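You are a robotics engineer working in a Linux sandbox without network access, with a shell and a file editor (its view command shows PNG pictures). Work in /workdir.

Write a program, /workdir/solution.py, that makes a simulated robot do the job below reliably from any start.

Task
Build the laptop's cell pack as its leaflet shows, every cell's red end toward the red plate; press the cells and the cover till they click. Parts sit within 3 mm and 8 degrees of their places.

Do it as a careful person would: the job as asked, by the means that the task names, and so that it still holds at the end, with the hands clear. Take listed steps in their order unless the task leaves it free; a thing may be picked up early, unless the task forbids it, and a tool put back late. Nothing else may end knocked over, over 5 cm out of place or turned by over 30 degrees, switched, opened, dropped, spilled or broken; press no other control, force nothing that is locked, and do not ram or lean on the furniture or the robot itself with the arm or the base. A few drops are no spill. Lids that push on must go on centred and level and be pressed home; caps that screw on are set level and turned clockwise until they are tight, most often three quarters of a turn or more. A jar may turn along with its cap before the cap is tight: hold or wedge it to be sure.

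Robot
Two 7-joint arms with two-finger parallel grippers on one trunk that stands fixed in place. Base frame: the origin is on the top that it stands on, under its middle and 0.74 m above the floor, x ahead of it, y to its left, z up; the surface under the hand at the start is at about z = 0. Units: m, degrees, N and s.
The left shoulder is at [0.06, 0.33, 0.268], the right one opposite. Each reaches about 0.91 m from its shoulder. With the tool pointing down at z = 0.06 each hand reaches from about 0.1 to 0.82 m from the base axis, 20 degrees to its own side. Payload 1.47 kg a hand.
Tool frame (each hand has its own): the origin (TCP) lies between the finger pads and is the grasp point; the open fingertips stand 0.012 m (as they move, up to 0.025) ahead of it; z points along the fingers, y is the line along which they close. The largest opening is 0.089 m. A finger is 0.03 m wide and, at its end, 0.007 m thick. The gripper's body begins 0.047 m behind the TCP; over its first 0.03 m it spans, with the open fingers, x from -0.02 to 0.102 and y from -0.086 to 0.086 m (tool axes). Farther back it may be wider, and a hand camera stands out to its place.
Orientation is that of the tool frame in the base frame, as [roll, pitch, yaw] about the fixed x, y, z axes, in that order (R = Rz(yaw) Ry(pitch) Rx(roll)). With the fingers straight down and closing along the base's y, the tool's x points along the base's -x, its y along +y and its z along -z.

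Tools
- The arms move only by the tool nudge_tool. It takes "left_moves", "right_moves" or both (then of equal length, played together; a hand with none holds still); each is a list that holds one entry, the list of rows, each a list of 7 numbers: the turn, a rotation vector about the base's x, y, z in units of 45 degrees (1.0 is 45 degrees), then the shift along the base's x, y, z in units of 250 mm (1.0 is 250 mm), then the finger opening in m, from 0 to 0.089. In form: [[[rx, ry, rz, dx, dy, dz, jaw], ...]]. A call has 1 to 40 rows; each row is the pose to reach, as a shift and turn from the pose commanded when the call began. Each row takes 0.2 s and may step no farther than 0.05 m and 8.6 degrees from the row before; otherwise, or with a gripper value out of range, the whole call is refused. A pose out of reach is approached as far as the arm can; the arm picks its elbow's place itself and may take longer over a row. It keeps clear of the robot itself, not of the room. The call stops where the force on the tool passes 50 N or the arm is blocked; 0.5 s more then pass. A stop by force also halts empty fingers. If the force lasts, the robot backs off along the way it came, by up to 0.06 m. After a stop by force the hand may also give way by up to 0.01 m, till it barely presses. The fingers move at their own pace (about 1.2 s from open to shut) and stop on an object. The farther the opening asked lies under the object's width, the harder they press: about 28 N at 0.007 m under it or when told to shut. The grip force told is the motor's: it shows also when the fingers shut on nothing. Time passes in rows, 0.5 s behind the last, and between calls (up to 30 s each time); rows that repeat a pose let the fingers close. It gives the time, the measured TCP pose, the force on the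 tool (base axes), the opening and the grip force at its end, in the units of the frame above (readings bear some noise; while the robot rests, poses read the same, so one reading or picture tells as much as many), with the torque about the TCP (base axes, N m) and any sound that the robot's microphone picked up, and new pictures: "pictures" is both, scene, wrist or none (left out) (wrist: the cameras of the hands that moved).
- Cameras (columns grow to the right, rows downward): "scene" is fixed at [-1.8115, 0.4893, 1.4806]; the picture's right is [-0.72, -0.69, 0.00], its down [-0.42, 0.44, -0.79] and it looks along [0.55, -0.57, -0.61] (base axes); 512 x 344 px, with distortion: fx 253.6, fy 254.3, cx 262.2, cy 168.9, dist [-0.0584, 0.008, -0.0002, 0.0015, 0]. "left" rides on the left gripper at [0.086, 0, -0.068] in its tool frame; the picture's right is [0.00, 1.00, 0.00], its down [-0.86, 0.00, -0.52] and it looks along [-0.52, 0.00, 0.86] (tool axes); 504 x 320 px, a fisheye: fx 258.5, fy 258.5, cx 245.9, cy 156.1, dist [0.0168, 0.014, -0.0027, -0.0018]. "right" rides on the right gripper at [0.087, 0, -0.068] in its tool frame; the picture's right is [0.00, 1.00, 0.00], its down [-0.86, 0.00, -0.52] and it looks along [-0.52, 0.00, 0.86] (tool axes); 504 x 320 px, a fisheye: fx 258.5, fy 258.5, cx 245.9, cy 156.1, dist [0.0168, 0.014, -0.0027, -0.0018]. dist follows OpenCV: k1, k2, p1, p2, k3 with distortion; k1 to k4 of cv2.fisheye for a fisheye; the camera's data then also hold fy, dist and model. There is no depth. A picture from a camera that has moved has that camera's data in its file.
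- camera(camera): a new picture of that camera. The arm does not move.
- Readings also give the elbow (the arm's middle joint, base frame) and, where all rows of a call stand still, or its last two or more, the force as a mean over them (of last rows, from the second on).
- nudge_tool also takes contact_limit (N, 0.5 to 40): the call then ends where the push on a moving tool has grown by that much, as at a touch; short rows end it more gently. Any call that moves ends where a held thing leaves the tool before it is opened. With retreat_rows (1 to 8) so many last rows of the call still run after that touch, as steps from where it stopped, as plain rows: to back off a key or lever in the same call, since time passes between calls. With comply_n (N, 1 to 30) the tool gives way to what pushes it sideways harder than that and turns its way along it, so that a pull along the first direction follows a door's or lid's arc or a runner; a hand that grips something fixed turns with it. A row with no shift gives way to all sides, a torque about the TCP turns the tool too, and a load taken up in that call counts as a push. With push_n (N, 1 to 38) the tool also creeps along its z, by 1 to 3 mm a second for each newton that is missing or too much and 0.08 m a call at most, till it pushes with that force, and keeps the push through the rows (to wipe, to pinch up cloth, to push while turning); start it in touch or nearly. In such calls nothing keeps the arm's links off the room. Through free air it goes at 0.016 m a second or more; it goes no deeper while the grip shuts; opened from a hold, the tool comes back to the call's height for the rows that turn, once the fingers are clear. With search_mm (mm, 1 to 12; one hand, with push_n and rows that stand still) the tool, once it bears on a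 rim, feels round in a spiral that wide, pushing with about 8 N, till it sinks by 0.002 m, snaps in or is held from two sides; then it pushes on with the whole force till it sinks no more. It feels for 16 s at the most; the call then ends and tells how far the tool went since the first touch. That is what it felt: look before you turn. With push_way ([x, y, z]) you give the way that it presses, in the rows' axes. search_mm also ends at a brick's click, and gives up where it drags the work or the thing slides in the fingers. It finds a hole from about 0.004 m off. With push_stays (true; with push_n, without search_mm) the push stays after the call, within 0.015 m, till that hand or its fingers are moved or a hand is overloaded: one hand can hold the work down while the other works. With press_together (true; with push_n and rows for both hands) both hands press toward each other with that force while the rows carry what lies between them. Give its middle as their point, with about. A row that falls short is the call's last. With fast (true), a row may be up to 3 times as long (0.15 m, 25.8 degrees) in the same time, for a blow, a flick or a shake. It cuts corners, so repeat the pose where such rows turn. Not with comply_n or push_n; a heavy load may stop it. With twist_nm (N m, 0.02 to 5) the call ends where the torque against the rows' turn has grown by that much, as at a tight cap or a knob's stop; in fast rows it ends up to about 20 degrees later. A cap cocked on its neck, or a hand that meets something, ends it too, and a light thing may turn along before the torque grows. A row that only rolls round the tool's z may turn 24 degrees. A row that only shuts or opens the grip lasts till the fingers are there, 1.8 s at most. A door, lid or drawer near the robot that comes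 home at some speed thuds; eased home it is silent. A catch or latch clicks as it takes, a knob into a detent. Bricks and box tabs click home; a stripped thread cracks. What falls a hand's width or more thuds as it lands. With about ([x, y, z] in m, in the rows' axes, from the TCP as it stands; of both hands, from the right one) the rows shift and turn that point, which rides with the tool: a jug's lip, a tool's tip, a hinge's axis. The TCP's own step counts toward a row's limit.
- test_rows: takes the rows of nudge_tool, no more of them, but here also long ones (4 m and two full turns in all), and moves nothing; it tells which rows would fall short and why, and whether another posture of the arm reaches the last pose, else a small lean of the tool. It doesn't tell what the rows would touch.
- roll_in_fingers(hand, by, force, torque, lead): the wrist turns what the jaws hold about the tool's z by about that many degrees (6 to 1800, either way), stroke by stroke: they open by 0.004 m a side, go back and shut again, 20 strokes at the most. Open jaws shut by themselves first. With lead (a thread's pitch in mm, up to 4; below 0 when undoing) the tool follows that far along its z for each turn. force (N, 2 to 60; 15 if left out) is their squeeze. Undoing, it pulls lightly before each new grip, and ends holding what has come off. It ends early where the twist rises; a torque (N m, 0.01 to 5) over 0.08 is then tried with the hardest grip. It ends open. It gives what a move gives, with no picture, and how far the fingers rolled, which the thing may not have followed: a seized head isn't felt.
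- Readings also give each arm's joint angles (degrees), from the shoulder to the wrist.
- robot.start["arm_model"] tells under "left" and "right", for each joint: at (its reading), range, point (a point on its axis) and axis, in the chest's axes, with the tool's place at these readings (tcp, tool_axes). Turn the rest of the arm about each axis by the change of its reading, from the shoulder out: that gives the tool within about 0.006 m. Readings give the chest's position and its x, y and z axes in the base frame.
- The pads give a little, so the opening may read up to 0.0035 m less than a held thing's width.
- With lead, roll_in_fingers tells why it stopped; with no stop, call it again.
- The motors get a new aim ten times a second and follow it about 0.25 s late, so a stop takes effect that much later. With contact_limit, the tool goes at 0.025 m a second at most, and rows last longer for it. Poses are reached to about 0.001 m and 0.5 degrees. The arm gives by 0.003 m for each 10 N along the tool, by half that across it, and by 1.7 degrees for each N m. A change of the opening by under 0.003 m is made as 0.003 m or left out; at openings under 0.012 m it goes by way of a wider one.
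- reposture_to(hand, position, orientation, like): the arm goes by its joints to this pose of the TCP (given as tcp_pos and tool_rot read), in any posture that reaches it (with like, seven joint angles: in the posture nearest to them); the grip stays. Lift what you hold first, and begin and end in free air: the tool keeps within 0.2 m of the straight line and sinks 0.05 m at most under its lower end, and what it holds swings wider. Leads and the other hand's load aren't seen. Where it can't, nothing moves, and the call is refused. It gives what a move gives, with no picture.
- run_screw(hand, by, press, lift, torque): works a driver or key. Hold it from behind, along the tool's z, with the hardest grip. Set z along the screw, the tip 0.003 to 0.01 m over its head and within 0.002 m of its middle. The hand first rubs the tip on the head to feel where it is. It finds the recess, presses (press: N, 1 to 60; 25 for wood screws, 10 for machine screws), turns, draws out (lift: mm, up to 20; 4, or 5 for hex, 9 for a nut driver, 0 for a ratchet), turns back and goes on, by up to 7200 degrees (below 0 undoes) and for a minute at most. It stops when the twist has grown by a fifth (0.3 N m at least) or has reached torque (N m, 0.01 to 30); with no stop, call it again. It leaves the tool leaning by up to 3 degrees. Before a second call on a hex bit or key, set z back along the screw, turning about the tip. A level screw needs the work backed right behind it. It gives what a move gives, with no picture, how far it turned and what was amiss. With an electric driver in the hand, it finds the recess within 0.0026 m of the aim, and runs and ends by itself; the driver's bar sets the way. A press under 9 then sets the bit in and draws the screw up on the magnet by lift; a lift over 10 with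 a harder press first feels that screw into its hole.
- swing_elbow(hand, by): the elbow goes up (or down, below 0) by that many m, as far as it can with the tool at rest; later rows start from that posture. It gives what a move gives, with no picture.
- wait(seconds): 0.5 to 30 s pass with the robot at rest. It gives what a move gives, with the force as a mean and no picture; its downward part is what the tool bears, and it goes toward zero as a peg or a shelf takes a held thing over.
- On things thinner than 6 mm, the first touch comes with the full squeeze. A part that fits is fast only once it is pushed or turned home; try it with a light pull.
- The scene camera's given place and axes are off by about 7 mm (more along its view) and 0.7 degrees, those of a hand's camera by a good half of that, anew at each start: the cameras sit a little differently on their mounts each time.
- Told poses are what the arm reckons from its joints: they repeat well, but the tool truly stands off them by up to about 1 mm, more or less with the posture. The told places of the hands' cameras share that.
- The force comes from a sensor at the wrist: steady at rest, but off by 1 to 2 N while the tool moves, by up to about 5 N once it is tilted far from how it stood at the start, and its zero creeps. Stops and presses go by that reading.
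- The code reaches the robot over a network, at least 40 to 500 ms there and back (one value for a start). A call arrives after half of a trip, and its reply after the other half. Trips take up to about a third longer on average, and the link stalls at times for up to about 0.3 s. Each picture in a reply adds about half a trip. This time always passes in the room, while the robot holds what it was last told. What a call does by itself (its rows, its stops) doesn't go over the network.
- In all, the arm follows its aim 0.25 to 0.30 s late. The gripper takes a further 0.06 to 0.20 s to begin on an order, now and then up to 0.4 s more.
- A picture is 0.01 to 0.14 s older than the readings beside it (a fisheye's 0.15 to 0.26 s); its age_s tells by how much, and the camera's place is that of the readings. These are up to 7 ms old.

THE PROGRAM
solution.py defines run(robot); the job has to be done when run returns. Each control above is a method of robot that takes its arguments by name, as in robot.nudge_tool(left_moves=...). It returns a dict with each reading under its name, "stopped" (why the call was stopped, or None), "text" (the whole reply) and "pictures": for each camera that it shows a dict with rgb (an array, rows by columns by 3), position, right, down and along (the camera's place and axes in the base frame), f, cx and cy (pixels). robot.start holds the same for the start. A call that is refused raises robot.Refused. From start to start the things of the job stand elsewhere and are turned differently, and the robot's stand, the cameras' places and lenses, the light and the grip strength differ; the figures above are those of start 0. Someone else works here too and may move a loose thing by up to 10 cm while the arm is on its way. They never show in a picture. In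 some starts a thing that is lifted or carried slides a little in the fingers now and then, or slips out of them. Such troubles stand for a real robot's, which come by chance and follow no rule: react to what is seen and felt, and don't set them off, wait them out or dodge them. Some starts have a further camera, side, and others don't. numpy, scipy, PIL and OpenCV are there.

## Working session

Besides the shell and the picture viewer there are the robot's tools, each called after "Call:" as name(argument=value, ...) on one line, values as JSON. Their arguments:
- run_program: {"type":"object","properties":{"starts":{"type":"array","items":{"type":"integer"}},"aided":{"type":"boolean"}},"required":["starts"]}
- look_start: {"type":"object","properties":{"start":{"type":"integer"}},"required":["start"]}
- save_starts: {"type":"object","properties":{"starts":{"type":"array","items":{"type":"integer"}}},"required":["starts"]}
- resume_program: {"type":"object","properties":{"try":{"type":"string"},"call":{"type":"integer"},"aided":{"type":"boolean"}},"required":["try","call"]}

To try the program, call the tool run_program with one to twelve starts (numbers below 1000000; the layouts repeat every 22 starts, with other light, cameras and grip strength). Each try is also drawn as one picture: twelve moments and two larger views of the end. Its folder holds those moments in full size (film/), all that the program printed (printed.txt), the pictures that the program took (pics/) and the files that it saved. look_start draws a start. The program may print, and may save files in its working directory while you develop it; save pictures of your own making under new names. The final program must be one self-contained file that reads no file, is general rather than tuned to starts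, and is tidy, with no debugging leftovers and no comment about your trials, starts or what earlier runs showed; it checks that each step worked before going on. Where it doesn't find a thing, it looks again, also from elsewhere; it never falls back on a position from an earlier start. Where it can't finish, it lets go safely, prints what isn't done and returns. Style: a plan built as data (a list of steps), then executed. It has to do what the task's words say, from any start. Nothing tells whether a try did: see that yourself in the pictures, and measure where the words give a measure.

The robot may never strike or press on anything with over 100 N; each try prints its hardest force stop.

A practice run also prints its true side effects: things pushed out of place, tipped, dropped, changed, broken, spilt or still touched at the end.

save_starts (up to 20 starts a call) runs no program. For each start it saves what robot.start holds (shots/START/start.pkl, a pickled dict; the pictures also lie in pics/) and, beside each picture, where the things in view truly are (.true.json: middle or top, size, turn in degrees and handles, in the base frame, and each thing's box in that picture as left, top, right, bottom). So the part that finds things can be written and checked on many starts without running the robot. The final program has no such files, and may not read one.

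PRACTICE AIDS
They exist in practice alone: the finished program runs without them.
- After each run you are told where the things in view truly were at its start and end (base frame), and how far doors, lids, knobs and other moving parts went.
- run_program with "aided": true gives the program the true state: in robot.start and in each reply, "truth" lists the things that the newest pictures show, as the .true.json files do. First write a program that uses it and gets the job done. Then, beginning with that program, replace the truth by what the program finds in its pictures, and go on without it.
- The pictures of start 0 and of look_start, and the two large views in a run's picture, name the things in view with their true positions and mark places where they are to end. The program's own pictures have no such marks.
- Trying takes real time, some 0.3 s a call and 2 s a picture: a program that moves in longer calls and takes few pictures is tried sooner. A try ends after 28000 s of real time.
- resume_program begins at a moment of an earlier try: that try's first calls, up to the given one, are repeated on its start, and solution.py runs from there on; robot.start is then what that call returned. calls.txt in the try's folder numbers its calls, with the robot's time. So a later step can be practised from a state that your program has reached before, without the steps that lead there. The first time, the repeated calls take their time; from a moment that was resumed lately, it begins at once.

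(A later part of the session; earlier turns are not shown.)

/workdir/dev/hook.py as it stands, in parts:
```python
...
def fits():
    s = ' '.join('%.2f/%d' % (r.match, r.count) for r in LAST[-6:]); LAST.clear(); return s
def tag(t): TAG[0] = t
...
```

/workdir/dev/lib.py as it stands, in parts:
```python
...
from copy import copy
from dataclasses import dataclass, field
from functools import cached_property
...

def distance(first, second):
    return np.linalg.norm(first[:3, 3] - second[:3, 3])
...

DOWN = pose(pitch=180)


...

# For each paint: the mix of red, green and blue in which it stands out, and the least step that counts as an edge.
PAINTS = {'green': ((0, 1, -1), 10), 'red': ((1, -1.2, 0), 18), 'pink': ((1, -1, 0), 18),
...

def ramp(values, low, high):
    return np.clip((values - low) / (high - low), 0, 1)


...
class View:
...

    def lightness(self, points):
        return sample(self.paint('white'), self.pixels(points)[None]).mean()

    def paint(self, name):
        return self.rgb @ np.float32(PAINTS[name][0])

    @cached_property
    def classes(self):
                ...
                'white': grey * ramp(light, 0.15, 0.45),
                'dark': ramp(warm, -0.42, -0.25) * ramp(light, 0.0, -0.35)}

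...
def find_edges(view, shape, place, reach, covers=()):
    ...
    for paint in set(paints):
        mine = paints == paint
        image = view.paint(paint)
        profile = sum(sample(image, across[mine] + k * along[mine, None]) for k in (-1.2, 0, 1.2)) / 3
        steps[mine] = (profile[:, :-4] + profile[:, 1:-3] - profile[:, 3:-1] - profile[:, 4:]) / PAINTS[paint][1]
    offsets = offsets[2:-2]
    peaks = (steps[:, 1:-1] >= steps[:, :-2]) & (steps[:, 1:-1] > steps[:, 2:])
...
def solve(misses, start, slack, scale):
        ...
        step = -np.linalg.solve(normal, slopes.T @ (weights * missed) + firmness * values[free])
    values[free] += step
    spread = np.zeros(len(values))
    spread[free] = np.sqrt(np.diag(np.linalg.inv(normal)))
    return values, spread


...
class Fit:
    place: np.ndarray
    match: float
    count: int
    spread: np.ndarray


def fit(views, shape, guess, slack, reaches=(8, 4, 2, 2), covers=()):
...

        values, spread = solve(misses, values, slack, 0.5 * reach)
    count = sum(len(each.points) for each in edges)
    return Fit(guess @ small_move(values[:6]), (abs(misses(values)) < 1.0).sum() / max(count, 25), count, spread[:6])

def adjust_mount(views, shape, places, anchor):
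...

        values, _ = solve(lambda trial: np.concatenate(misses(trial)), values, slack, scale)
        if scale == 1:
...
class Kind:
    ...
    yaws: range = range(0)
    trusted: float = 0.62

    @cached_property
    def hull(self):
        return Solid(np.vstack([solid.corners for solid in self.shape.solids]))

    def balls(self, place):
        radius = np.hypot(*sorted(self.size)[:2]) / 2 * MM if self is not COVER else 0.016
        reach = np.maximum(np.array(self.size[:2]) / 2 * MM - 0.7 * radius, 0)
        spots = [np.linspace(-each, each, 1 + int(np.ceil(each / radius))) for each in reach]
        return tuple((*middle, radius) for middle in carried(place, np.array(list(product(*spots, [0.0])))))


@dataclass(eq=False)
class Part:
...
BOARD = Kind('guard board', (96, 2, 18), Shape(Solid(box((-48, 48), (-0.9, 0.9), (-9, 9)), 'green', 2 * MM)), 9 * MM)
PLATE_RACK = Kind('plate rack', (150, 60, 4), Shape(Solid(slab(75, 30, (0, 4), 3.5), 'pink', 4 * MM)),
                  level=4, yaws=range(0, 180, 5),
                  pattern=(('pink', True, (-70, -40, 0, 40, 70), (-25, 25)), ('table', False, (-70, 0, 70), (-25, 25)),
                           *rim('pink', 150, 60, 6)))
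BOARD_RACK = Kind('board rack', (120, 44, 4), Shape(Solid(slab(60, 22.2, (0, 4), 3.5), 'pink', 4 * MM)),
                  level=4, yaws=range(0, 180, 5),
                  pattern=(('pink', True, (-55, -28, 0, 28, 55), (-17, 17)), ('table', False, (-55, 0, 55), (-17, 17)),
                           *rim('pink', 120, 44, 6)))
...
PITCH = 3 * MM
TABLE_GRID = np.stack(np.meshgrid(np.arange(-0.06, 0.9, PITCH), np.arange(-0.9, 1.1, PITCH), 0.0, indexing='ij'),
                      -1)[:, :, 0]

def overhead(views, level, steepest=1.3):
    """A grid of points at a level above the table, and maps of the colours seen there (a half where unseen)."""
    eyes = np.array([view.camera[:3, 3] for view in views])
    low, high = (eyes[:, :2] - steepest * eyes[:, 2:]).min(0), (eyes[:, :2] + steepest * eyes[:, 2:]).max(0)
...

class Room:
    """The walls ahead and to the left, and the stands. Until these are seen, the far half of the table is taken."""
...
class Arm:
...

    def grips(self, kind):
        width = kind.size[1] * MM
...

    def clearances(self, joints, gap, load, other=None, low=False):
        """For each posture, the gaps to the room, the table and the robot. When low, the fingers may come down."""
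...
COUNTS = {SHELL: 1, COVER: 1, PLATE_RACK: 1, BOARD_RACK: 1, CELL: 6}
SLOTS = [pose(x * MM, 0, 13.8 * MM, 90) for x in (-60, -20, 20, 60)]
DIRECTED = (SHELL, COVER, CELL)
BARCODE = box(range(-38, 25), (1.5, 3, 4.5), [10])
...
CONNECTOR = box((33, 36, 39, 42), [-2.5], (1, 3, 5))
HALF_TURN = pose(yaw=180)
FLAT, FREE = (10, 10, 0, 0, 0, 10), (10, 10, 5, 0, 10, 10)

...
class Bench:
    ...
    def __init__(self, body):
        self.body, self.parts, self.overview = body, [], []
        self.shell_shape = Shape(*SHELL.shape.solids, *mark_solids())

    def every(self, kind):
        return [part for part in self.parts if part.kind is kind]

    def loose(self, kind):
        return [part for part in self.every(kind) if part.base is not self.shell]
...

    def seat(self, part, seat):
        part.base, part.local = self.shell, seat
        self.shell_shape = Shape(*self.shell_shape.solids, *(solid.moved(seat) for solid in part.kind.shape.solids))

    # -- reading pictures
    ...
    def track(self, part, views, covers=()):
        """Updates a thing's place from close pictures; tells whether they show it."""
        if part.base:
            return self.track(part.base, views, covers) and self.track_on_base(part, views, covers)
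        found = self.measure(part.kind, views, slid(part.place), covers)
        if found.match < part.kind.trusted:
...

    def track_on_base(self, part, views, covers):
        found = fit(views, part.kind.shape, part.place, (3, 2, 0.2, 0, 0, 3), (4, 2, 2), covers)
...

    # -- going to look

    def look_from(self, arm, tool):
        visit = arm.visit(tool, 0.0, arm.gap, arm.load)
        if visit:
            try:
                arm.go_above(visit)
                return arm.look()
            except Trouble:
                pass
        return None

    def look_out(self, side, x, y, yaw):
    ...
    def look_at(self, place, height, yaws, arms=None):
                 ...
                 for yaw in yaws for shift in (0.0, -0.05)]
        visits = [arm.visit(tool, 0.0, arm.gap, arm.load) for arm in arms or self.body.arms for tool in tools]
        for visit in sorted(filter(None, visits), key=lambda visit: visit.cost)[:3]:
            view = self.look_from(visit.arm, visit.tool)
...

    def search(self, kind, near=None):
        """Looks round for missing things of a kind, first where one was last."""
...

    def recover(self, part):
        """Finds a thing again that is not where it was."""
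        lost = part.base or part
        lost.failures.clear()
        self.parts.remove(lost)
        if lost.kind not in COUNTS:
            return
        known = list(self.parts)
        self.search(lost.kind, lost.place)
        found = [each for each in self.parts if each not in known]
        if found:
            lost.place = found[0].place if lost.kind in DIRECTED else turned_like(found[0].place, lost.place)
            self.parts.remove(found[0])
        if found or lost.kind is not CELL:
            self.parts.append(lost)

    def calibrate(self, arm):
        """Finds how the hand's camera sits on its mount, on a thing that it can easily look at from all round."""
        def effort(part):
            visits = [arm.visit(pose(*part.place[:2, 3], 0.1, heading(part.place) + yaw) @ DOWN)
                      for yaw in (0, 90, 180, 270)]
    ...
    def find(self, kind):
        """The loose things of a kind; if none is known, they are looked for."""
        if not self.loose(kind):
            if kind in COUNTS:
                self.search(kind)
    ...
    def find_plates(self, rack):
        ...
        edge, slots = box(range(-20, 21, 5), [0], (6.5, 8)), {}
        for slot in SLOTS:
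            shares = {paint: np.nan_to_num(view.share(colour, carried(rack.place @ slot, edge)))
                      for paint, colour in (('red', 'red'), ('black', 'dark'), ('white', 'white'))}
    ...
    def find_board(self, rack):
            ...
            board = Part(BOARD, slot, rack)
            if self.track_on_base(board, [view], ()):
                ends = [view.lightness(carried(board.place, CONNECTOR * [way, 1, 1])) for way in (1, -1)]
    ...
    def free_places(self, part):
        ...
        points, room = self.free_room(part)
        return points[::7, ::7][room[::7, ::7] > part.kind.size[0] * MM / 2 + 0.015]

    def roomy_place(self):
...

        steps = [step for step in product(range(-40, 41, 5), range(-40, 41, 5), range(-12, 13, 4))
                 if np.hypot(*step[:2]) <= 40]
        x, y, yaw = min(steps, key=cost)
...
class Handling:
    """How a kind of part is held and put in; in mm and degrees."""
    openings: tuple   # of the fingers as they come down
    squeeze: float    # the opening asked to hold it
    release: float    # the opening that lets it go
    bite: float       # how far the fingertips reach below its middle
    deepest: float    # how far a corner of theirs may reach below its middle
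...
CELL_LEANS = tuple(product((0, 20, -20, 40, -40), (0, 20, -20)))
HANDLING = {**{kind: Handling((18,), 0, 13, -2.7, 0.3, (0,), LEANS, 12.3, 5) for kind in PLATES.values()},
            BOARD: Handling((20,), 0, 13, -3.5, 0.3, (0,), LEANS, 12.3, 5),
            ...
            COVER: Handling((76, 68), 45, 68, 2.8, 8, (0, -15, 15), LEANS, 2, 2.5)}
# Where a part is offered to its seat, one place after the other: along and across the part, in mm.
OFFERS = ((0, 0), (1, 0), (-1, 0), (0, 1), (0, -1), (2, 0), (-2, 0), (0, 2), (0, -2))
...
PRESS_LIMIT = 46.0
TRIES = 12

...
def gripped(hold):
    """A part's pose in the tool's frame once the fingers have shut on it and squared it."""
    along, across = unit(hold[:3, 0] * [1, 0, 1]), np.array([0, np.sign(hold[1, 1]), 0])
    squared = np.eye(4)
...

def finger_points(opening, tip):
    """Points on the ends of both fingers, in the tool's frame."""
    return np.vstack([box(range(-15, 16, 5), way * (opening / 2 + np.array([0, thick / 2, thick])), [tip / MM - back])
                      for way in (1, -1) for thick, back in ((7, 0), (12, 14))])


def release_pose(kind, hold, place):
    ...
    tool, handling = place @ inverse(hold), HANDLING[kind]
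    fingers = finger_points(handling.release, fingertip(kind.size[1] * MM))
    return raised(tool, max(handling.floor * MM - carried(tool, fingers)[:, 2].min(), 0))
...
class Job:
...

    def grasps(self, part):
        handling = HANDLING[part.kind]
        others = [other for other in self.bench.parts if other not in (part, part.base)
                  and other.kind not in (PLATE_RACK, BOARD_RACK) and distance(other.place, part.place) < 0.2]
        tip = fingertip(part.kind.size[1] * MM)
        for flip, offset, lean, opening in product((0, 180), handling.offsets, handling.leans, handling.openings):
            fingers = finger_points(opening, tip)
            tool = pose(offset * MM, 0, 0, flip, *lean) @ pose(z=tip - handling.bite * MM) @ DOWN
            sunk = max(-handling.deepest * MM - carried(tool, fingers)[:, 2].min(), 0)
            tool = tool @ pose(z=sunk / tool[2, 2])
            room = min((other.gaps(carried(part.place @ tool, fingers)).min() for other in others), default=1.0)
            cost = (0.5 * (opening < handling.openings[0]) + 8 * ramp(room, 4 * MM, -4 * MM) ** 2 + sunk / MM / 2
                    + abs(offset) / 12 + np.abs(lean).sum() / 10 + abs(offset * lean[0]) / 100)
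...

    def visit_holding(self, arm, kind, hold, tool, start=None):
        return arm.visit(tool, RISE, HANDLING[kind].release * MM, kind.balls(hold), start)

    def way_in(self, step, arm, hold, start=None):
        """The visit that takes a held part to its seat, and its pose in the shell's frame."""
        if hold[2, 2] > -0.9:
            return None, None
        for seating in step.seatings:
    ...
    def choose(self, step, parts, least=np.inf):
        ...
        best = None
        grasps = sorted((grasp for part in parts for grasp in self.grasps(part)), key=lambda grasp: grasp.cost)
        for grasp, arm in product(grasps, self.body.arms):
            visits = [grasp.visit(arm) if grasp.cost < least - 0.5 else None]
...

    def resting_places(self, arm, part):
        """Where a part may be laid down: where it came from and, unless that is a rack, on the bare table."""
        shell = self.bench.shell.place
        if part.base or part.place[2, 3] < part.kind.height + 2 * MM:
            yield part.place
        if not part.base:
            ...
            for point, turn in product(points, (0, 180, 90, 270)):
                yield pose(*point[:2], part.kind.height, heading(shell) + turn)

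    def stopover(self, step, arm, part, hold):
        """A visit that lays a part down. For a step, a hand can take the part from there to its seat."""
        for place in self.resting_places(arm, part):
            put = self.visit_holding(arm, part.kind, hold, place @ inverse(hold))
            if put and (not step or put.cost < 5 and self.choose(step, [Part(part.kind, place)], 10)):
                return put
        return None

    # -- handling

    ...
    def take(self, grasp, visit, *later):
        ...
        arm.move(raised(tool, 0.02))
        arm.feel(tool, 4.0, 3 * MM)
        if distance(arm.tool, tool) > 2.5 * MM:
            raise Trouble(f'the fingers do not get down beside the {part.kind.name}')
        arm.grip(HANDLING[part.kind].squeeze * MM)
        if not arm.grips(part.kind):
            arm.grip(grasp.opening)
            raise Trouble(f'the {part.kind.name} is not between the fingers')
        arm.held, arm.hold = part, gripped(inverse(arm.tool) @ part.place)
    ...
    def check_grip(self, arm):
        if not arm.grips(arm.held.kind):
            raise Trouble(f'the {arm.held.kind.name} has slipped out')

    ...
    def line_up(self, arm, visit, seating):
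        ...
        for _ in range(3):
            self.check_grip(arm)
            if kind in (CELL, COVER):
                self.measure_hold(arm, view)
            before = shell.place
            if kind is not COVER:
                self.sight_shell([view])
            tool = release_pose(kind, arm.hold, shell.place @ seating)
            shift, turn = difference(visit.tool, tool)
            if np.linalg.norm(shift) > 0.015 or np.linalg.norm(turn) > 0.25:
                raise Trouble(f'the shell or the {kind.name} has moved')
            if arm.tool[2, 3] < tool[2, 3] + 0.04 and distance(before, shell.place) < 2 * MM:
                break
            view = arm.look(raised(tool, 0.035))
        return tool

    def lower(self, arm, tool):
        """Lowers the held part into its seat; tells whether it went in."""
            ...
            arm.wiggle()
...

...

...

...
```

View /workdir/tmp/m.png

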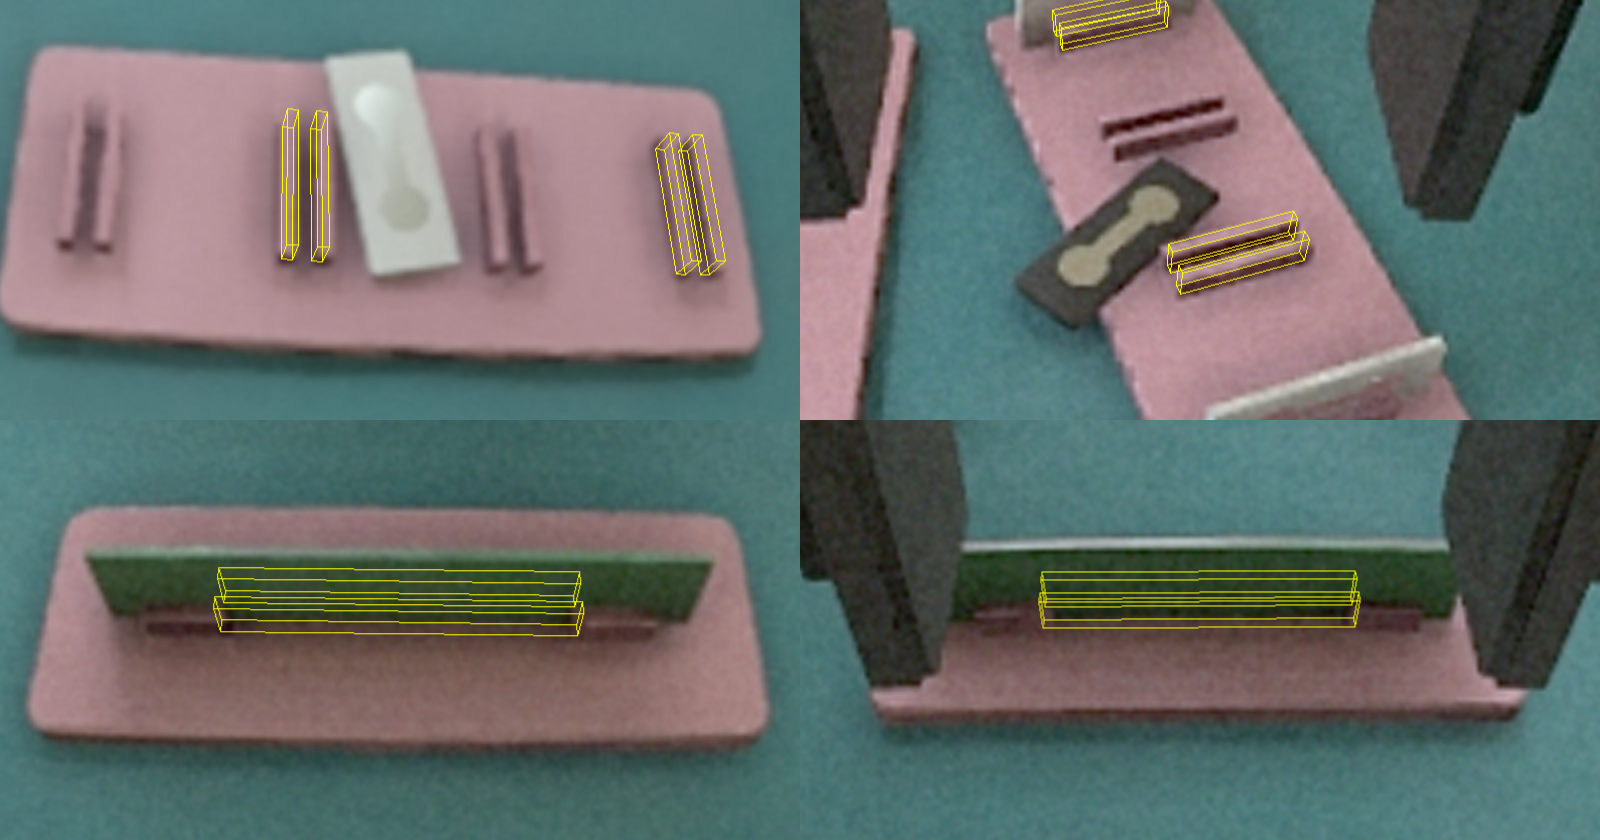

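```bash
cd /workdir && cp -r src tmp/src_v1 && python3 - <<'E'
import sys; sys.path.insert(0,'tools')
from ed import *
sub('src/a_geometry.py','from dataclasses import dataclass, field','from dataclasses import dataclass, field, replace',
'''def distance(first, second):''','''def tilt(matrix):
    """The angle between a pose's z and the upright."""
    return np.degrees(np.arccos(np.clip(matrix[2, 2], -1, 1)))


def distance(first, second):''',
"DOWN = pose(pitch=180)\n",'''def lattice(xs, ys):
    """Points on the table's plane, in rows and columns."""
    return np.stack(np.meshgrid(xs, ys, 0.0, indexing='ij'), -1)[:, :, 0]


DOWN, HALF_TURN, ON_SIDE = pose(pitch=180), pose(yaw=180), pose(roll=90)
''')
p='src/d_vision.py'
between(p,"# For each paint:","\n\ndef ramp",'''# For each paint: the mixes of red, green and blue in which it stands out, and the least step that counts as an edge.
PAINTS = {'green': ([(0, 1, -1)], 10), 'red': ([(1, -1.2, 0)], 18), 'pink': ([(1, -1, 0)], 18),
          'white': ([(0.1, 0.5, 0.4)], 22), 'case': ([(0.75, -0.5, -0.5)], 7),
          'black': ([(-0.33, -0.33, -0.33), (1.5, -1, -1)], 14)}
''')
between(p,"    def lightness(self","    @cached_property",'''    def lightness(self, points):
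        return sample(self.rgb, self.pixels(points)[None])[..., 1:].mean()

''')
sub(p,"""                'dark': ramp(warm, -0.42, -0.25) * ramp(light, 0.0, -0.35)}""",
"""                'dark': ramp(warm, -0.42, -0.25) * ramp(light, 0.0, -0.35),
                'black': ramp(warm, -0.45, -0.28) * ramp(warm, 0.3, 0.15) * ramp(light, 0.15, -0.1),
                'pale': ramp(warm, -0.4, -0.25) * ramp(warm, 0.25, 0.12) * ramp(light, -0.15, 0.2)}""",
"""        mine = paints == paint
        image = view.paint(paint)
        profile = sum(sample(image, across[mine] + k * along[mine, None]) for k in (-1.2, 0, 1.2)) / 3
        steps[mine] = (profile[:, :-4] + profile[:, 1:-3] - profile[:, 3:-1] - profile[:, 4:]) / PAINTS[paint][1]
""","""        mine, (mixes, least) = paints == paint, PAINTS[paint]
        colours = sum(sample(view.rgb, across[mine] + k * along[mine, None]) for k in (-1.2, 0, 1.2)) / 3
        profile = colours @ np.transpose(mixes)
        steps[mine] = (profile[:, :-4] + profile[:, 1:-3] - profile[:, 3:-1] - profile[:, 4:]).max(-1) / least
""",
"""    values[free] += step
    spread = np.zeros(len(values))
    spread[free] = np.sqrt(np.diag(np.linalg.inv(normal)))
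    return values, spread
""","""    values[free] += step
    return values
""","    match: float\n    count: int\n    spread: np.ndarray\n","    match: float\n",
"        values, spread = solve(","        values = solve(","/ max(count, 25), count, spread[:6])","/ max(count, 25))",
"        values, _ = solve(","        values = solve(")
p='src/e_shapes.py'
sub(p,"""    the level; size and pattern are in mm. A fit that matches as well as trusted is not questioned.\"\"\"""",
"""    the level; size and pattern are in mm. A fit that matches as well as trusted is not questioned. A thing that
    has fallen over counts as a kind of its own, whose proper kind is the upright one.\"\"\"""",
"""    trusted: float = 0.62

""","""    trusted: float = 0.62
    proper: 'Kind' = None

    @property
    def paint(self):
        return self.shape.solids[0].paint

    @cached_property
    def blocks(self):
        \"\"\"The lower and the upper corners of boxes that cover it.\"\"\"
        corners = [solid.corners for solid in self.shape.solids if solid.paint != 'case']
        return np.array([each.min(0) for each in corners]), np.array([each.max(0) for each in corners])

""",
"""PLATE_RACK = Kind('plate rack', (150, 60, 4), Shape(Solid(slab(75, 30, (0, 4), 3.5), 'pink', 4 * MM)),
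""","""THIN = (*PLATES.values(), BOARD)
LYING = {kind: replace(kind, size=(kind.size[0], kind.size[2], kind.size[1]), height=kind.size[1] * MM / 2, proper=kind,
                       shape=Shape(kind.shape.solids[0].moved(inverse(ON_SIDE)))) for kind in THIN}
INVERTED_BOARD = replace(BOARD, proper=BOARD)
SLOTS = (-60, -20, 20, 60)
PLATE_RACK = Kind('plate rack', (150, 60, 4),
                  Shape(Solid(slab(75, 30, (0, 4), 3.5), 'pink', 4 * MM),
                        *(Solid(box((x - 4, x + 4), (-14, 14), (4, 11))) for x in SLOTS)),
""",
"""BOARD_RACK = Kind('board rack', (120, 44, 4), Shape(Solid(slab(60, 22.2, (0, 4), 3.5), 'pink', 4 * MM)),
""","""BOARD_RACK = Kind('board rack', (120, 44, 4),
                  Shape(Solid(slab(60, 22.2, (0, 4), 3.5), 'pink', 4 * MM), Solid(box((-41, 41), (-4, 4), (4, 11)))),
""")
p='src/f_finding.py'
between(p,"TABLE_GRID =","\n\ndef overhead","TABLE_GRID = lattice(np.arange(-0.06, 0.9, PITCH), np.arange(-0.9, 1.1, PITCH))\n")
open(p,'a').write('''
def colour_gains(view, kind, grid):
    """What it counts if a thin part covers these points of the table: for it where they have its colour, else against
    it, and next to nothing where they are hidden or lie in a patch too wide for it."""
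    seen = view.shows(grid)
    gains = sample(view.classes['pale' if kind.paint == 'white' else kind.paint], view.pixels(grid)) - 0.3
    wide = cv2.morphologyEx(np.uint8(seen & (gains > 0)), cv2.MORPH_OPEN, np.ones((20, 20), np.uint8))
    gains[~seen | (cv2.dilate(wide, np.ones((5, 5), np.uint8)) > 0)] = -0.03
    gains[[0, -1]] = gains[:, [0, -1]] = -0.03
    return cv2.GaussianBlur(np.float32(gains), (0, 0), 0.6)


def strewn(views, kind, middle, reach, ground, random):
    """Poses near a point in which a thin part, standing or not, covers much of its colour in all pictures, with
    their scores; the best first. The ground tells how high it may lie at any points."""
    pitch, size = 1.5 * MM, np.array(kind.size) * MM
    grid = lattice(*(np.arange(each - reach - 0.05, each + reach + 0.05, pitch) for each in middle[:2]))
    eyes, gains = [view.camera[:3, 3] for view in views], [colour_gains(view, kind, grid) for view in views]
    seeds = np.vstack([grid[gain > 0.2] + (eye - grid[gain > 0.2]) * 9 * MM / eye[2] for eye, gain in zip(eyes, gains)])
    seeds = seeds[(abs(seeds - middle)[:, :2] < reach).all(1)]
    if not len(seeds):
        return []
    along = np.linspace(-0.45, 0.45, 9) * kind.size[0]
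    border = np.vstack([box(along, [0], (-7, 7)), box(along[[0, -1]], [0], (-2.5, 2.5))])

    def posed(states):
        places = np.tile(np.eye(4), (len(states), 1, 1))
        places[:, :3, :3] = turn_z(states[:, 3]) @ turn_y(states[:, 4]) @ turn_x(states[:, 5])
        places[:, :2, 3] = states[:, :2]
        places[:, 2, 3] = abs(places[:, 2, :3]) @ size / 2 + np.clip(states[:, 2], 0, ground(places[:, :3, 3]))
        return places

    def scores(states):
        places, total = posed(states), 0
        axes, middles = places[:, :3, :3], places[:, :3, 3]
        points = middles[:, None] + border @ axes.transpose(0, 2, 1)
        for eye, gain in zip(eyes, gains):
            behind = eye + (points - eye) * eye[2] / (eye[2] - points[..., 2:])
            area = abs(np.einsum('ni,nij->nj', unit(eye - middles), axes)) @ (size[1] / size)
            total += np.sqrt(area) * sample(gain, (behind - grid[0, 0])[..., 1::-1] / pitch).mean(1)
        return total / len(views)

    states = random.uniform([-0.005, -0.005, -0.01, -1.6, -0.1, -1.6], [0.005, 0.005, 0.022, 1.6, 0.1, 1.6], (20000, 6))
    states[:, :2] += random.choice(seeds[:, :2], len(states))
    states = states[np.argsort(-scores(states))]
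    groups = np.c_[states[:, :2] // 0.02, abs(states[:, 5]) > 0.8]
    states = states[np.sort(np.unique(groups, axis=0, return_index=True)[1])[:24]]
    for scale in np.geomspace(1, 0.15, 10):
        steps = random.normal(0, scale, (len(states), 150, 6)) * [0.004, 0.004, 0.004, 0.12, 0.08, 0.3]
        trials = states[:, None] + steps * (random.random(steps.shape) < 0.6) * (np.arange(150) > 0)[:, None]
        states = trials[np.arange(len(states)), scores(trials.reshape(-1, 6)).reshape(-1, 150).argmax(1)]
    return sorted(zip(scores(states), posed(states)), key=lambda each: -each[0])

''')
p='src/g_motion.py'
between(p,"    def grips(self","    def clearances",'''    def grips(self, kind, hold):
        width = span(kind, hold) * MM
        return abs(self.gap - width) < min(3 * MM, 0.6 * width)

    @property
    def holds(self):
        return self.grips(self.held.kind, self.hold)

''')
sub(p,"class Room:",'''def span(kind, hold):
    """A held part's width between the fingers, in mm."""
    return kind.size[abs(hold[1, :3]).argmax()]


class Room:''')

p='src/h_bench.py'
sub(p,"SLOTS = [pose(x * MM, 0, 13.8 * MM, 90) for x in (-60, -20, 20, 60)]\n","","HALF_TURN = pose(yaw=180)\n","",
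"        for slot in SLOTS:\n","        for slot in (pose(x * MM, 0, 13.8 * MM, 90) for x in SLOTS):\n",
"self.body, self.parts, self.overview = body, [], []\n","self.body, self.parts, self.overview = body, [], []\n        self.last_seen = {}   # where thin parts have gone missing\n",
"if part.kind is kind]\n\n    def loose","if kind in (part.kind, part.kind.proper)]\n\n    def loose",
"""    def seat(self, part, seat):""","""    def heights(self, points, margin, ignored=None):
        \"\"\"How high the things reach that are within a margin of these points.\"\"\"
        heights = np.zeros(points.shape[:-1])
        for part in (part for part in self.parts if part is not ignored):
            local = carried(inverse(part.place), points)[..., :2]
            if abs(local).max(-1).min() < 0.11 + margin:
                for low, high in zip(*part.kind.blocks):
                    over = ((local > low[:2] - margin) & (local < high[:2] + margin)).all(-1)
                    heights = np.maximum(heights, over * (part.place[2, 3] + high[2]))
        return heights

    def seat(self, part, seat):""",
"""        if part.base:
            return self.track(part.base, views, covers) and self.track_on_base(part, views, covers)
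""","""        if part.kind in THIN or part.kind.proper:
            return (not part.base or self.track(part.base, views, covers)) and self.track_thin(part, views, covers)
""",
"def track_on_base(self","def track_thin(self","if self.track_on_base(board","if self.track_thin(board",
"""    # -- going to look

    def look_from(self, arm, tool):
        visit = arm.visit(tool, 0.0, arm.gap, arm.load)
        if visit:
            try:
                arm.go_above(visit)
                return arm.look()
            except Trouble:
                pass
        return None
""","""    def stray_fits(self, kind, views, middle, reach):
        \"\"\"Fits of a thin part that may lie in any way near a point, with how sure each is; the best first.\"\"\"
        alike = {'black': (SHELL, COVER, CELL, *THIN), 'white': THIN}.get(kind.paint, (CELL, kind))
        known = [(Shape(part.kind.hull, margin=2 * MM), part.place) for part in self.parts if part.kind in alike]
        known += [(Shape(COVER.shape.solids[1]), part.place) for part in self.every(COVER) if kind.paint == 'white']
        masked = [copy(view) for view in views]
        for view in masked:
            view.covers = view.covers + known
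        guesses = strewn(masked, kind, middle, reach, lambda points: self.heights(points, 0.02) + 4 * MM, self.body.random)
        fits = [(score, fit(views, kind.shape, guess, (5, 5, 5, 20, 8, 8), (6, 4, 2, 2)))
                for score, guess in guesses[:10] if score > 0.03]
        return sorted(((np.sqrt(score) * each.match, each) for score, each in fits), key=lambda each: -each[0])

    def stray_part(self, kind, views, place):
        \"\"\"The part for the fit of a thin one. The board's connector tells which way round it is.\"\"\"
        def contrast(way):
            connector, other_end = (carried(way, CONNECTOR * [end, 1, 1]) for end in (1, -1))
            return max((view.lightness(connector) / view.lightness(other_end) for view in views
                        if unit(view.camera[:3, 3] - way[:3, 3]) @ way[:3, 1] < -0.2
                        and view.shows(np.vstack([connector, other_end])).all()), default=0)

        ways = [place @ pose(yaw=yaw, roll=roll) for yaw in (0, 180) for roll in (0, 180)]
        marked = [way for way in ways if kind is BOARD and contrast(way) > 1.45]
        place = max(marked, key=contrast) if marked else max(ways, key=lambda way: way[2, 2] - way[2, 1])
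        if abs(place[2, 1]) > abs(place[2, 2]):
            part = Part(LYING[kind], place @ ON_SIDE)
        elif kind is BOARD and (not marked or place[2, 2] < 0):
            part = Part(INVERTED_BOARD, place @ DOWN if place[2, 2] < 0 else place)
        else:
            part = Part(kind, place)
        length, width, height = np.array(part.kind.size) / 2
        underside = carried(part.place, box(np.linspace(-length, length, 25), np.linspace(-width, width, 5), [-height]))
        gaps = underside[:, 2] - self.heights(underside, -0.3 * MM)
        gap = gaps[gaps > -3 * MM].min(initial=1.0)
        part.place = raised(part.place, -gap if gap < 3 * MM else 0)
        return part

    # -- going to look

    def look_from(self, arm, tool):
        visit = arm.visit(tool, 0.0, arm.gap if arm.held else FULL_GAP, arm.load)
        if visit:
            with suppress(Trouble):
                arm.go_above(visit)
                if not arm.held and arm.jaw < FULL_GAP:
                    arm.grip(FULL_GAP)
                return arm.look()
        return None
""",
"""        visits = [arm.visit(tool, 0.0, arm.gap, arm.load) for arm in arms or self.body.arms for tool in tools]
""","""        visits = [arm.visit(tool) for arm in arms or self.body.arms for tool in tools]
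""",
"""    def search(self, kind, near=None):""","""    def look_around(self, place, height, yaws, shifts):
        \"\"\"Pictures of a place by one hand, from points that are shifted from above it in the hand's frame.\"\"\"
        rounds = [[visit for x, y in shifts
                   if (visit := arm.visit(pose(*place[:2, 3], height, heading(place) + yaw) @ DOWN @ pose(x, y)))]
                  for arm in self.body.arms for yaw in yaws]
        best = min(rounds, key=lambda visits: sum(min(visit.cost, 9) - 10 for visit in visits))
        return list(filter(None, (self.look_from(visit.arm, visit.tool) for visit in best)))

    def look_for_stray(self, kind, place):
        \"\"\"Looks for a thin part round a place, then closely from both its sides; tells whether it was found.\"\"\"
        views = self.look_around(place, 0.14, (0, 90, 180, 270), ((0.02, 0.07), (-0.06, 0), (0.02, -0.07)))
        tried = []
        for sure, found in self.stray_fits(kind, views, place[:3, 3], 0.12) if views else ():
            if sure < 0.12 or len(tried) > 1 or any(distance(found.place, other) < 0.025 for other in tried):
                continue
            tried.append(found.place)
            close = self.look_around(found.place, 0.1, (0, 180, 45, 135, 225, 315), ((-0.02, 0.08), (-0.02, -0.08)))
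            for sure, best in self.stray_fits(kind, views + close, found.place[:3, 3], 0.025)[:1]:
                if sure > 0.17 and best.match > 0.45:
                    self.parts.append(self.stray_part(kind, views + close, best.place))
                    return True
        return False

    def search_for_stray(self, kind, near):
        spots = [pose(x, y) for x in (0.13, 0.3, 0.47) for y in np.arange(-0.55, 0.8, 0.18)]
        return any(self.look_for_stray(kind, spot) for spot in [near] + sorted(spots, key=lambda spot: distance(spot, near))[:10])

    def search(self, kind, near=None):""")
between(p,"    def recover(self","    def calibrate(self",'''    def recover(self, part):
        """Finds a thing again that is not where it was. What stands in a rack is read anew when it is needed."""
        lost, kind = part.base or part, (part.base or part).kind
        self.parts = [each for each in self.parts if each is not lost and (each.base is not lost or kind is SHELL)]
        if kind not in COUNTS:
            self.last_seen[kind.proper or kind] = lost.place
            if self.look_for_stray(kind.proper or kind, lost.place) and distance(self.parts[-1].place, lost.place) < 4 * MM:
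                self.parts[-1].failures = lost.failures * (self.parts[-1].kind is kind)
            return
        lost.failures.clear()
        known = list(self.parts)
        self.search(kind, lost.place)
        found = [each for each in self.parts if each not in known]
        if found:
            lost.place = found[0].place if kind in DIRECTED else turned_like(found[0].place, lost.place)
            self.parts.remove(found[0])
        if found or kind is not CELL:
            self.parts.append(lost)

''')
between(p,"        if not self.loose(kind):\n            if kind in COUNTS","        if not self.loose(kind):\n            raise",'''        if not self.loose(kind) and kind in COUNTS:
            self.search(kind)
        elif not self.loose(kind):
            rack = self.find(BOARD_RACK if kind is BOARD else PLATE_RACK)[0]
            self.find_board(rack) if kind is BOARD else self.find_plates(rack)
            if not self.loose(kind):
                self.search_for_stray(kind, self.last_seen.get(kind, rack.place))
''')
sub(p,"part.kind.size[0] * MM / 2 + 0.015]","max(part.kind.size[0] * MM / 2 + 0.015, 0.045)]","if np.hypot(*step[:2]) <= 40]","if np.hypot(*step[:2]) <= 36]",
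"range(-40, 41, 5), range(-40, 41, 5)","range(-35, 36, 5), range(-35, 36, 5)")

p='src/i_job.py'
between(p,"    openings: tuple ","    bite: float",'''    openings: tuple   # of the fingers as they come down, beyond its width
    release: float    # the opening beyond its width that lets it go
''')
between(p,"HANDLING = {","# Where a part is offered",'''HANDLING = {**{kind: Handling((15,), 10, -2.7, 0.3, (0,), LEANS, 12.3, 5) for kind in PLATES.values()},
            **{kind: Handling((18,), 11, -3.5, 0.3, (0,), LEANS, 12.3, 5) for kind in (BOARD, INVERTED_BOARD)},
            **{kind: Handling((8, 4.5), 10, 4, 0, (0, 8, -8, 16, -16, 27, -27), FLAT_LEANS, 0, 0) for kind in LYING.values()},
            CELL: Handling((17.6, 8.6), 4.6, 4, 7.5, (0, -10, 10, -20, 20), CELL_LEANS, 21.6, 0),
            COVER: Handling((18, 10), 10, 2.8, 8, (0, -15, 15), LEANS, 2, 2.5)}
SQUEEZE = 11 * MM
''')
sub(p,"HANDLING = {**","FLAT_LEANS = tuple(product((0, 15, -15, 45, -45), (0, 8, -8, 16, -16, 30, -30)))\nHANDLING = {**")
between(p,"    along, across = unit(hold","def finger_points",'''    across = hold[:3, abs(hold[1, :3]).argmax()]
    across = across * np.sign(across[1])
    squared = small_move([0, 0, 0, *unit(np.cross(across, [0, 1, 0])) * np.degrees(np.arccos(min(across[1], 1)))]) @ hold
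    squared[:3, 3] = hold[:3, 3] * [1, 0, 1]
    return squared


def release_gap(kind, hold):
    return (span(kind, hold) + HANDLING[kind].release) * MM


def resting(kind, hold):
    """How a held part is set down on the table. An inverted board is to topple onto its plain side."""
    if kind is INVERTED_BOARD:
        return pose(z=8.3 * MM, roll=-30)
    if kind.proper and span(kind, hold) == kind.size[2]:
        return pose(z=kind.proper.height) @ ON_SIDE
    return pose(z=kind.height)


''')
sub(p,"""    return np.vstack([box(range(-15, 16, 5), way * (opening / 2 + np.array([0, thick / 2, thick])), [tip / MM - back])
                      for way in (1, -1) for thick, back in ((7, 0), (12, 14))])
""","""    return np.vstack([box(range(-15, 16, 3), way * (opening / 2 + np.array([0, thick / 2, thick])), [tip / MM - back])
                      for way in (1, -1) for thick, back in ((7, 0), (7, 4), (7, 9), (12, 14))])
""",
"finger_points(handling.release, fingertip","finger_points(release_gap(kind, hold) / MM, fingertip",
"""        tip = fingertip(part.kind.size[1] * MM)
        for flip, offset, lean, opening in product((0, 180), handling.offsets, handling.leans, handling.openings):
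            fingers = finger_points(opening, tip)
""","""        tip, top = fingertip(part.kind.size[1] * MM), pose(z=part.kind.size[2] * MM / 2)
        upright = top @ pose(roll=-np.degrees(np.arcsin(part.place[2, 1]))) @ inverse(top)
        for flip, offset, lean, spare in product((0, 180), handling.offsets, handling.leans, handling.openings):
            opening = part.kind.size[1] + spare
            fingers = finger_points(opening, tip)
""",
"""            tool = tool @ pose(z=sunk / tool[2, 2])
""","""            tool = upright @ tool @ pose(z=sunk / tool[2, 2])
""","(0.5 * (opening < handling.openings[0]) + 8","(0.5 * (spare < handling.openings[0]) + 8",
"""    def visit_holding(self, arm, kind, hold, tool, start=None):
        return arm.visit(tool, RISE, HANDLING[kind].release * MM, kind.balls(hold), start)
""","""    def flat_grasps(self, part):
        \"\"\"Ways to take a lying part by its edges or its ends, the fingers coming down as far as the things let them.\"\"\"
        handling, half, to_part = HANDLING[part.kind], np.array(part.kind.size) * MM / 2, inverse(part.place)
        for turn, offset, lean, spare in product((0, 90, 180, 270), handling.offsets, handling.leans, handling.openings):
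            by_ends = turn % 180 > 0
            width = part.kind.size[0 if by_ends else 1]
            if width > 70:
                continue
            tip = fingertip(width * MM)
            frame = pose(*part.place[:3, 3], heading(part.place) + turn)
            tool = frame @ pose(offset * MM, 0, 0, 0, *lean) @ pose(z=tip) @ DOWN
            fingers = carried(tool, np.vstack([finger_points(width, tip), finger_points(width + spare, tip)]))
            clearance = (fingers[:, 2] - self.bench.heights(fingers, 1.5 * MM, part)).min()
            tips = carried(to_part @ tool, box(range(-15, 16, 2), (-width / 2, width / 2), [tip / MM])).reshape(-1, 2, 3)
            beside = abs(tips[..., int(by_ends)]) < half[int(by_ends)] - MM
            bites = np.sort(np.where(beside, half[2] - tips[..., 2], -1.0), 0)[-2:].mean(0)
            drop = min(clearance, handling.bite * MM - bites.min())
            bite = bites.min() + drop * to_part[2, 2]
            if bite > 0.5 * MM:
                cost = (5 * ramp(bite, 1.8 * MM, 0.5 * MM) + 5 * ramp(beside.sum(0).min(), 6, 2) + by_ends
                        + 0.5 * (spare < handling.openings[0]) + abs(offset) / 8 + np.abs(lean).sum() / 10)
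                yield Grasp(part, to_part @ raised(tool, -drop), (width + spare) * MM, cost)

    def visit_holding(self, arm, kind, hold, tool, start=None):
        return arm.visit(tool, RISE, release_gap(kind, hold), kind.balls(hold), start)
""",
"        if hold[2, 2] > -0.9:\n            return None, None","        if hold[2, 2] > -0.9:\n            return None, None",
"""        grasps = sorted((grasp for part in parts for grasp in self.grasps(part)), key=lambda grasp: grasp.cost)
""","""        grasps = sorted((grasp for part in parts for grasp in self.grasps(part)), key=lambda grasp: grasp.cost)
""",
"""    def grasps(self, part):
        handling""","""    def grasps(self, part):
        if part.kind in LYING.values():
            return sorted(self.flat_grasps(part), key=lambda grasp: grasp.cost)[:80]
        return self.upright_grasps(part)

    def upright_grasps(self, part):
        handling""",
"""    def resting_places(self, arm, part):
        \"\"\"Where a part may be laid down: where it came from and, unless that is a rack, on the bare table.\"\"\"
        shell = self.bench.shell.place
        if part.base or part.place[2, 3] < part.kind.height + 2 * MM:
""","""    def resting_places(self, arm, part, hold):
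        \"\"\"Where a part may be laid down: where it came from and, unless that is a rack, on the bare table.\"\"\"
        shell = self.bench.shell.place
        if part.base or part.kind in (CELL, COVER) and part.place[2, 3] < part.kind.height + 2 * MM:
""",
"yield pose(*point[:2], part.kind.height, heading(shell) + turn)","yield pose(*point, heading(shell) + turn) @ resting(part.kind, hold)",
"in self.resting_places(arm, part):","in self.resting_places(arm, part, hold):",
"""            if put and (not step or put.cost < 5 and self.choose(step, [Part(part.kind, place)], 10)):
""","""            if not put or not step:
                if put:
                    return put
                continue
            if put.cost < 5 and self.leads_on(step, part.kind, place):
""")
between(p,"    def stopover(self","    # -- handling",'''    def stopover(self, step, arm, part, hold):
        """A visit that lays a part down. For a step, a hand can take the part from there to its seat."""
        for place in self.resting_places(arm, part, hold):
            put = self.visit_holding(arm, part.kind, hold, place @ inverse(hold))
            if put and (not step or put.cost < 5 and self.choose(step, [standing(part.kind, place)], 10)):
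                return put
        return None

''')
sub(p,"def finger_points(",'''def standing(kind, place):
    """A part of this kind at a place, set upright."""
    return Part(kind.proper, levelled(place, kind.proper.height)) if kind.proper else Part(kind, place)


def finger_points(''',
"""        arm.feel(tool, 4.0, 3 * MM)
        if distance(arm.tool, tool) > 2.5 * MM:
""","""        if part.kind in LYING.values():
            arm.feel(raised(tool, -2 * MM), 2.0)
        else:
            arm.feel(tool, 4.0, 3 * MM)
        if arm.tool[2, 3] > tool[2, 3] + 2.5 * MM:
""",
"""        arm.grip(HANDLING[part.kind].squeeze * MM)
        if not arm.grips(part.kind):
            arm.grip(grasp.opening)
""","""        arm.grip(max(span(part.kind, grasp.hold) * MM - SQUEEZE, 0))
        if not arm.grips(part.kind, grasp.hold):
            arm.grip(grasp.opening)
            if part.kind not in COUNTS and not part.base:
                arm.lift()
                self.bench.recover(part)
""",
"        if not arm.grips(arm.held.kind):\n            raise Trouble(f'the {arm.held","        if not arm.holds:\n            raise Trouble(f'the {arm.held",
"        arm.grip(HANDLING[part.kind].release * MM)\n","        arm.grip(release_gap(part.kind, arm.hold))\n",
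"""        part, rack = arm.held, arm.held.base
""","""        part = arm.held
""",
"""        self.let_go(arm)
        arm.move(visit.hover)
        if rack:
            self.bench.recover(part)
""","""        self.check_grip(arm)
        self.let_go(arm)
        if span(part.kind, arm.hold) < 5:
            arm.grip(0.0)
            arm.grip(release_gap(part.kind, arm.hold))
        arm.move(raised(arm.aim, 0.02), 5 * MM)
        arm.move(visit.hover)
        if part.kind not in COUNTS:
            self.bench.recover(part)

    def upend(self, arm):
        \"\"\"Turns the hand up, so that a part held by its edges tips over onto the lower finger; holds it by its faces.\"\"\"
        kind, side = arm.held.kind, shoulder(arm.side)[1]
        tools = [pose(x, side * share, z, yaw, 65) @ pose(yaw=roll) for x, share, z, yaw, roll
                 in product((0.3, 0.45), (0.3, 1), (0.3, 0.42, 0.55), range(-90, 91, 30), (90, -90))]
        visits = [arm.visit(tool, 0.0, 0.03, arm.load) for tool in tools
                  if kind.proper is not BOARD or (tool @ arm.hold)[2, 1] > 0]
        if not any(visits):
            raise Trouble(f'the {arm.side} hand cannot turn the {kind.name} up')
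        arm.go_above(min(filter(None, visits), key=lambda visit: visit.cost + 4 * visit.tool[2, 3]))
        for spare in (6, 9):
            self.check_grip(arm)
            arm.grip((kind.size[1] + spare) * MM)
            arm.grip(0.0)
            if not arm.holds:
                break
        else:
            raise Trouble(f'the {kind.name} does not tip over')
        along, up = arm.hold[:3, 0] * np.sign((arm.tool @ arm.hold)[2, 1]), np.array([0.0, 0.0, -1.0])
        along = np.array([np.sign(along[0]), 0, 0])
        arm.hold = pose(arm.hold[0, 3], 0, fingertip(0.0) - kind.proper.height)
        arm.hold[:3, :3] = np.column_stack([along, up, np.cross(along, up)])
        self.check_grip(arm)
""")
between(p,"    def fetch(self","        self.press_home(step, *self.offered)",'''    def fetch(self, step):
        """Takes a part for a step; one that has strayed comes first."""
        parts = self.bench.find(step.kind)
        parts = [part for part in parts if self.bench.lies_on_shell(part.place)
                 or step.kind in THIN and not part.base][:1] or parts
        fallen = parts[0].kind is not step.kind
        for self.body.leeway in LEEWAYS:
            way = not fallen and self.choose(step, parts)
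            if way:
                return self.take(*way)
            way = self.choose(None, parts)
            if way and self.stopover(None if fallen else step, way[1].arm, way[0].part, way[0].hold):
                return self.take(*way)
        if fallen and self.bench.shell.gaps(carried(parts[0].place, parts[0].kind.hull.corners)).min() < 0.01:
            self.make_room(parts[0])
        self.bench.recover(parts[0])
        raise Trouble(f'no hand can bring the {step.kind.name} to its seat')

    def make_room(self, part):
        """Draws the shell away from a part that lies close beside it."""
        shell = self.bench.shell
        local = carried(inverse(shell.place), part.place[:3, 3])
        beyond = abs(local[:2]) - np.array(SHELL.size[:2]) * MM / 2
        if beyond.max() > 0:
            self.draw_out(shell.place @ pose(*(-0.012 * np.sign(local[:2]) * (beyond == beyond.max()))))

    def advance(self, step):
        """Takes a step further from where it stands; tells whether it is done."""
        if not self.offered:
            if not self.carrier:
                self.fetch(step)
            arm = self.carrier
            if arm.held.kind in LYING.values() and squarely_held(arm.hold):
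                self.upend(arm)
            put, seating = self.way_in(step, arm, arm.hold) if arm.held.kind is step.kind else (None, None)
            if not put:
                self.lay_down(arm, step)
                return False
            self.insert(arm, put, seating)
''')
sub(p,"def release_gap(",'''def squarely_held(hold):
    """Whether a lying part is held by its edges, near its middle and square to the fingers."""
    return abs(hold[0, 0]) > 0.99 and hold[2, 2] < -0.99 and abs(hold[0, 3]) < 10 * MM


def release_gap(''')
between(p,"            lost = arm.held if","    def carry_out",'''            lost = arm.held if arm.held and not arm.holds else None
            if lost:
                self.let_go(arm)
            arm.lift()
            if lost:
                self.go_after(step, lost)

    def go_after(self, step, lost):
        """Looks for a part that has slipped out. If it may have fallen into its seat, that is left to be felt."""
        if lost.kind not in COUNTS:
            known = list(self.bench.parts)
            self.bench.recover(lost)
            lost = next((part for part in self.bench.parts if part not in known), lost)
        within = 0.012 if lost.kind in COUNTS or lost not in self.bench.parts else 3 * MM
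        self.offered = next(((lost, seating) for seating in step.seatings if lost.kind is step.kind
                             and in_line(lost.place, self.bench.shell.place @ seating, within)), None)
        if not self.offered and lost.kind in COUNTS:
            self.bench.recover(lost)

''')
sub(p,"TRIES = 12","TRIES = 20")
sub('src/h_bench.py',"        part.base, part.local = self.shell, seat\n","        part.base, part.local = self.shell, seat\n        self.parts += [part] * (part not in self.parts)\n")
sub('dev/hook.py',"'%.2f/%d' % (r.match, r.count)","'%.2f' % r.match")
open('dev/hook.py','a').write('''def near_truth(kind, place):
    ts = [t for s in SHOTS[-3:] for t in s['truth'] if NAMES.get(kind.name, '?') in t['name'] and 'centre' in t]
    if not ts: return ''
    t = min(ts, key=lambda t: np.linalg.norm(place[:3, 3] - t['centre']))
    return 'ERR%s tilt%s' % ((place[:3, 3] - t['centre']) * 1e3, t['tilt'])
def tl(p): return 't%.0f' % tilt(p)
spy(Bench, 'stray_fits', lambda r, s, k, v, m, reach: note('   strays', [x.n for x in v], ' | '.join('%.2f m%.2f %s %s' % (a, f.match, ps(f.place), tl(f.place)) for a, f in r[:1] + [e for e in r if distance(e[1].place, r[0][1].place) > .02][:2]), fits() and ''))
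def aspect(k): return 'lying' if k in LYING.values() else 'inverted' if k.proper else 'standing'
spy(Bench, 'stray_part', lambda r, s, k, v, p: note('!! stray', k.name, aspect(r.kind), ps(r.place), tl(r.place), 'raw z%.1f' % (p[2, 3] * 1e3), near_truth(k, r.place)))
for n in ('upend', 'make_room'): spy(Job, n, None, lambda s, *a, n=n: note(' ' + n))
_sf = Bench.stray_fits
def sf(self, kind, views, middle, reach):
    SHOTS[-1].setdefault('stray', []).append(dict(kind=kind.name, views=[v.n for v in views], middle=middle, reach=reach, stands=self.body.room.stands, parts=[(p.kind.name, p.place) for p in self.parts if not p.kind.proper]))
    return _sf(self, kind, views, middle, reach)
Bench.stray_fits = sf
''')
E
cat > dev/exp12.py <<'E'

# drops each thin part once on purpose
_insert = Job.insert; DROPPED = set(); RNG = [None]
def insert(self, arm, put, seating):
    if TAG[0] in DROPPED or arm.held.kind not in THIN: return _insert(self, arm, put, seating)
    DROPPED.add(TAG[0]); rng = RNG[0]; mode = rng.integers(4)
    if mode in (1, 3):
        arm.other.park(put.balls())
        f = rng.uniform(.1, .7) if mode == 1 else rng.uniform(.7, .95)
        arm.travel(arm.joints + f * (put.way[-1] - arm.joints))
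    elif mode == 2: arm.go_above(put)
    arm.move(raised(arm.aim, -rng.uniform(0, .035) * (mode in (0, 2))) @ pose(*rng.uniform(-.004, .004, 2), 0, 0, *rng.uniform(-9, 9, 2)))
    note('!! DROP', TAG[0], mode, ps(arm.tool)); arm.grip(.013); arm.grip(0.0); self.check_grip(arm)
Job.insert = insert
_run = run
def main(robot):
    RNG[0] = np.random.default_rng(SEED + int(abs(robot.start['left_tcp_pos'][0]) * 1e5)); del PLAN[5:]
    _run(robot)
SEED = 1
run = guarded(main)
E
cat dev/main.py; tools/build.sh dev dev/exp12.py; python3 -c "import sys; sys.path.insert(0,'dev'); import lib" && python3 -m pyflakes dev/lib.py
```

```text
run = guarded(run)
python3.13: No module named pyflakes
```

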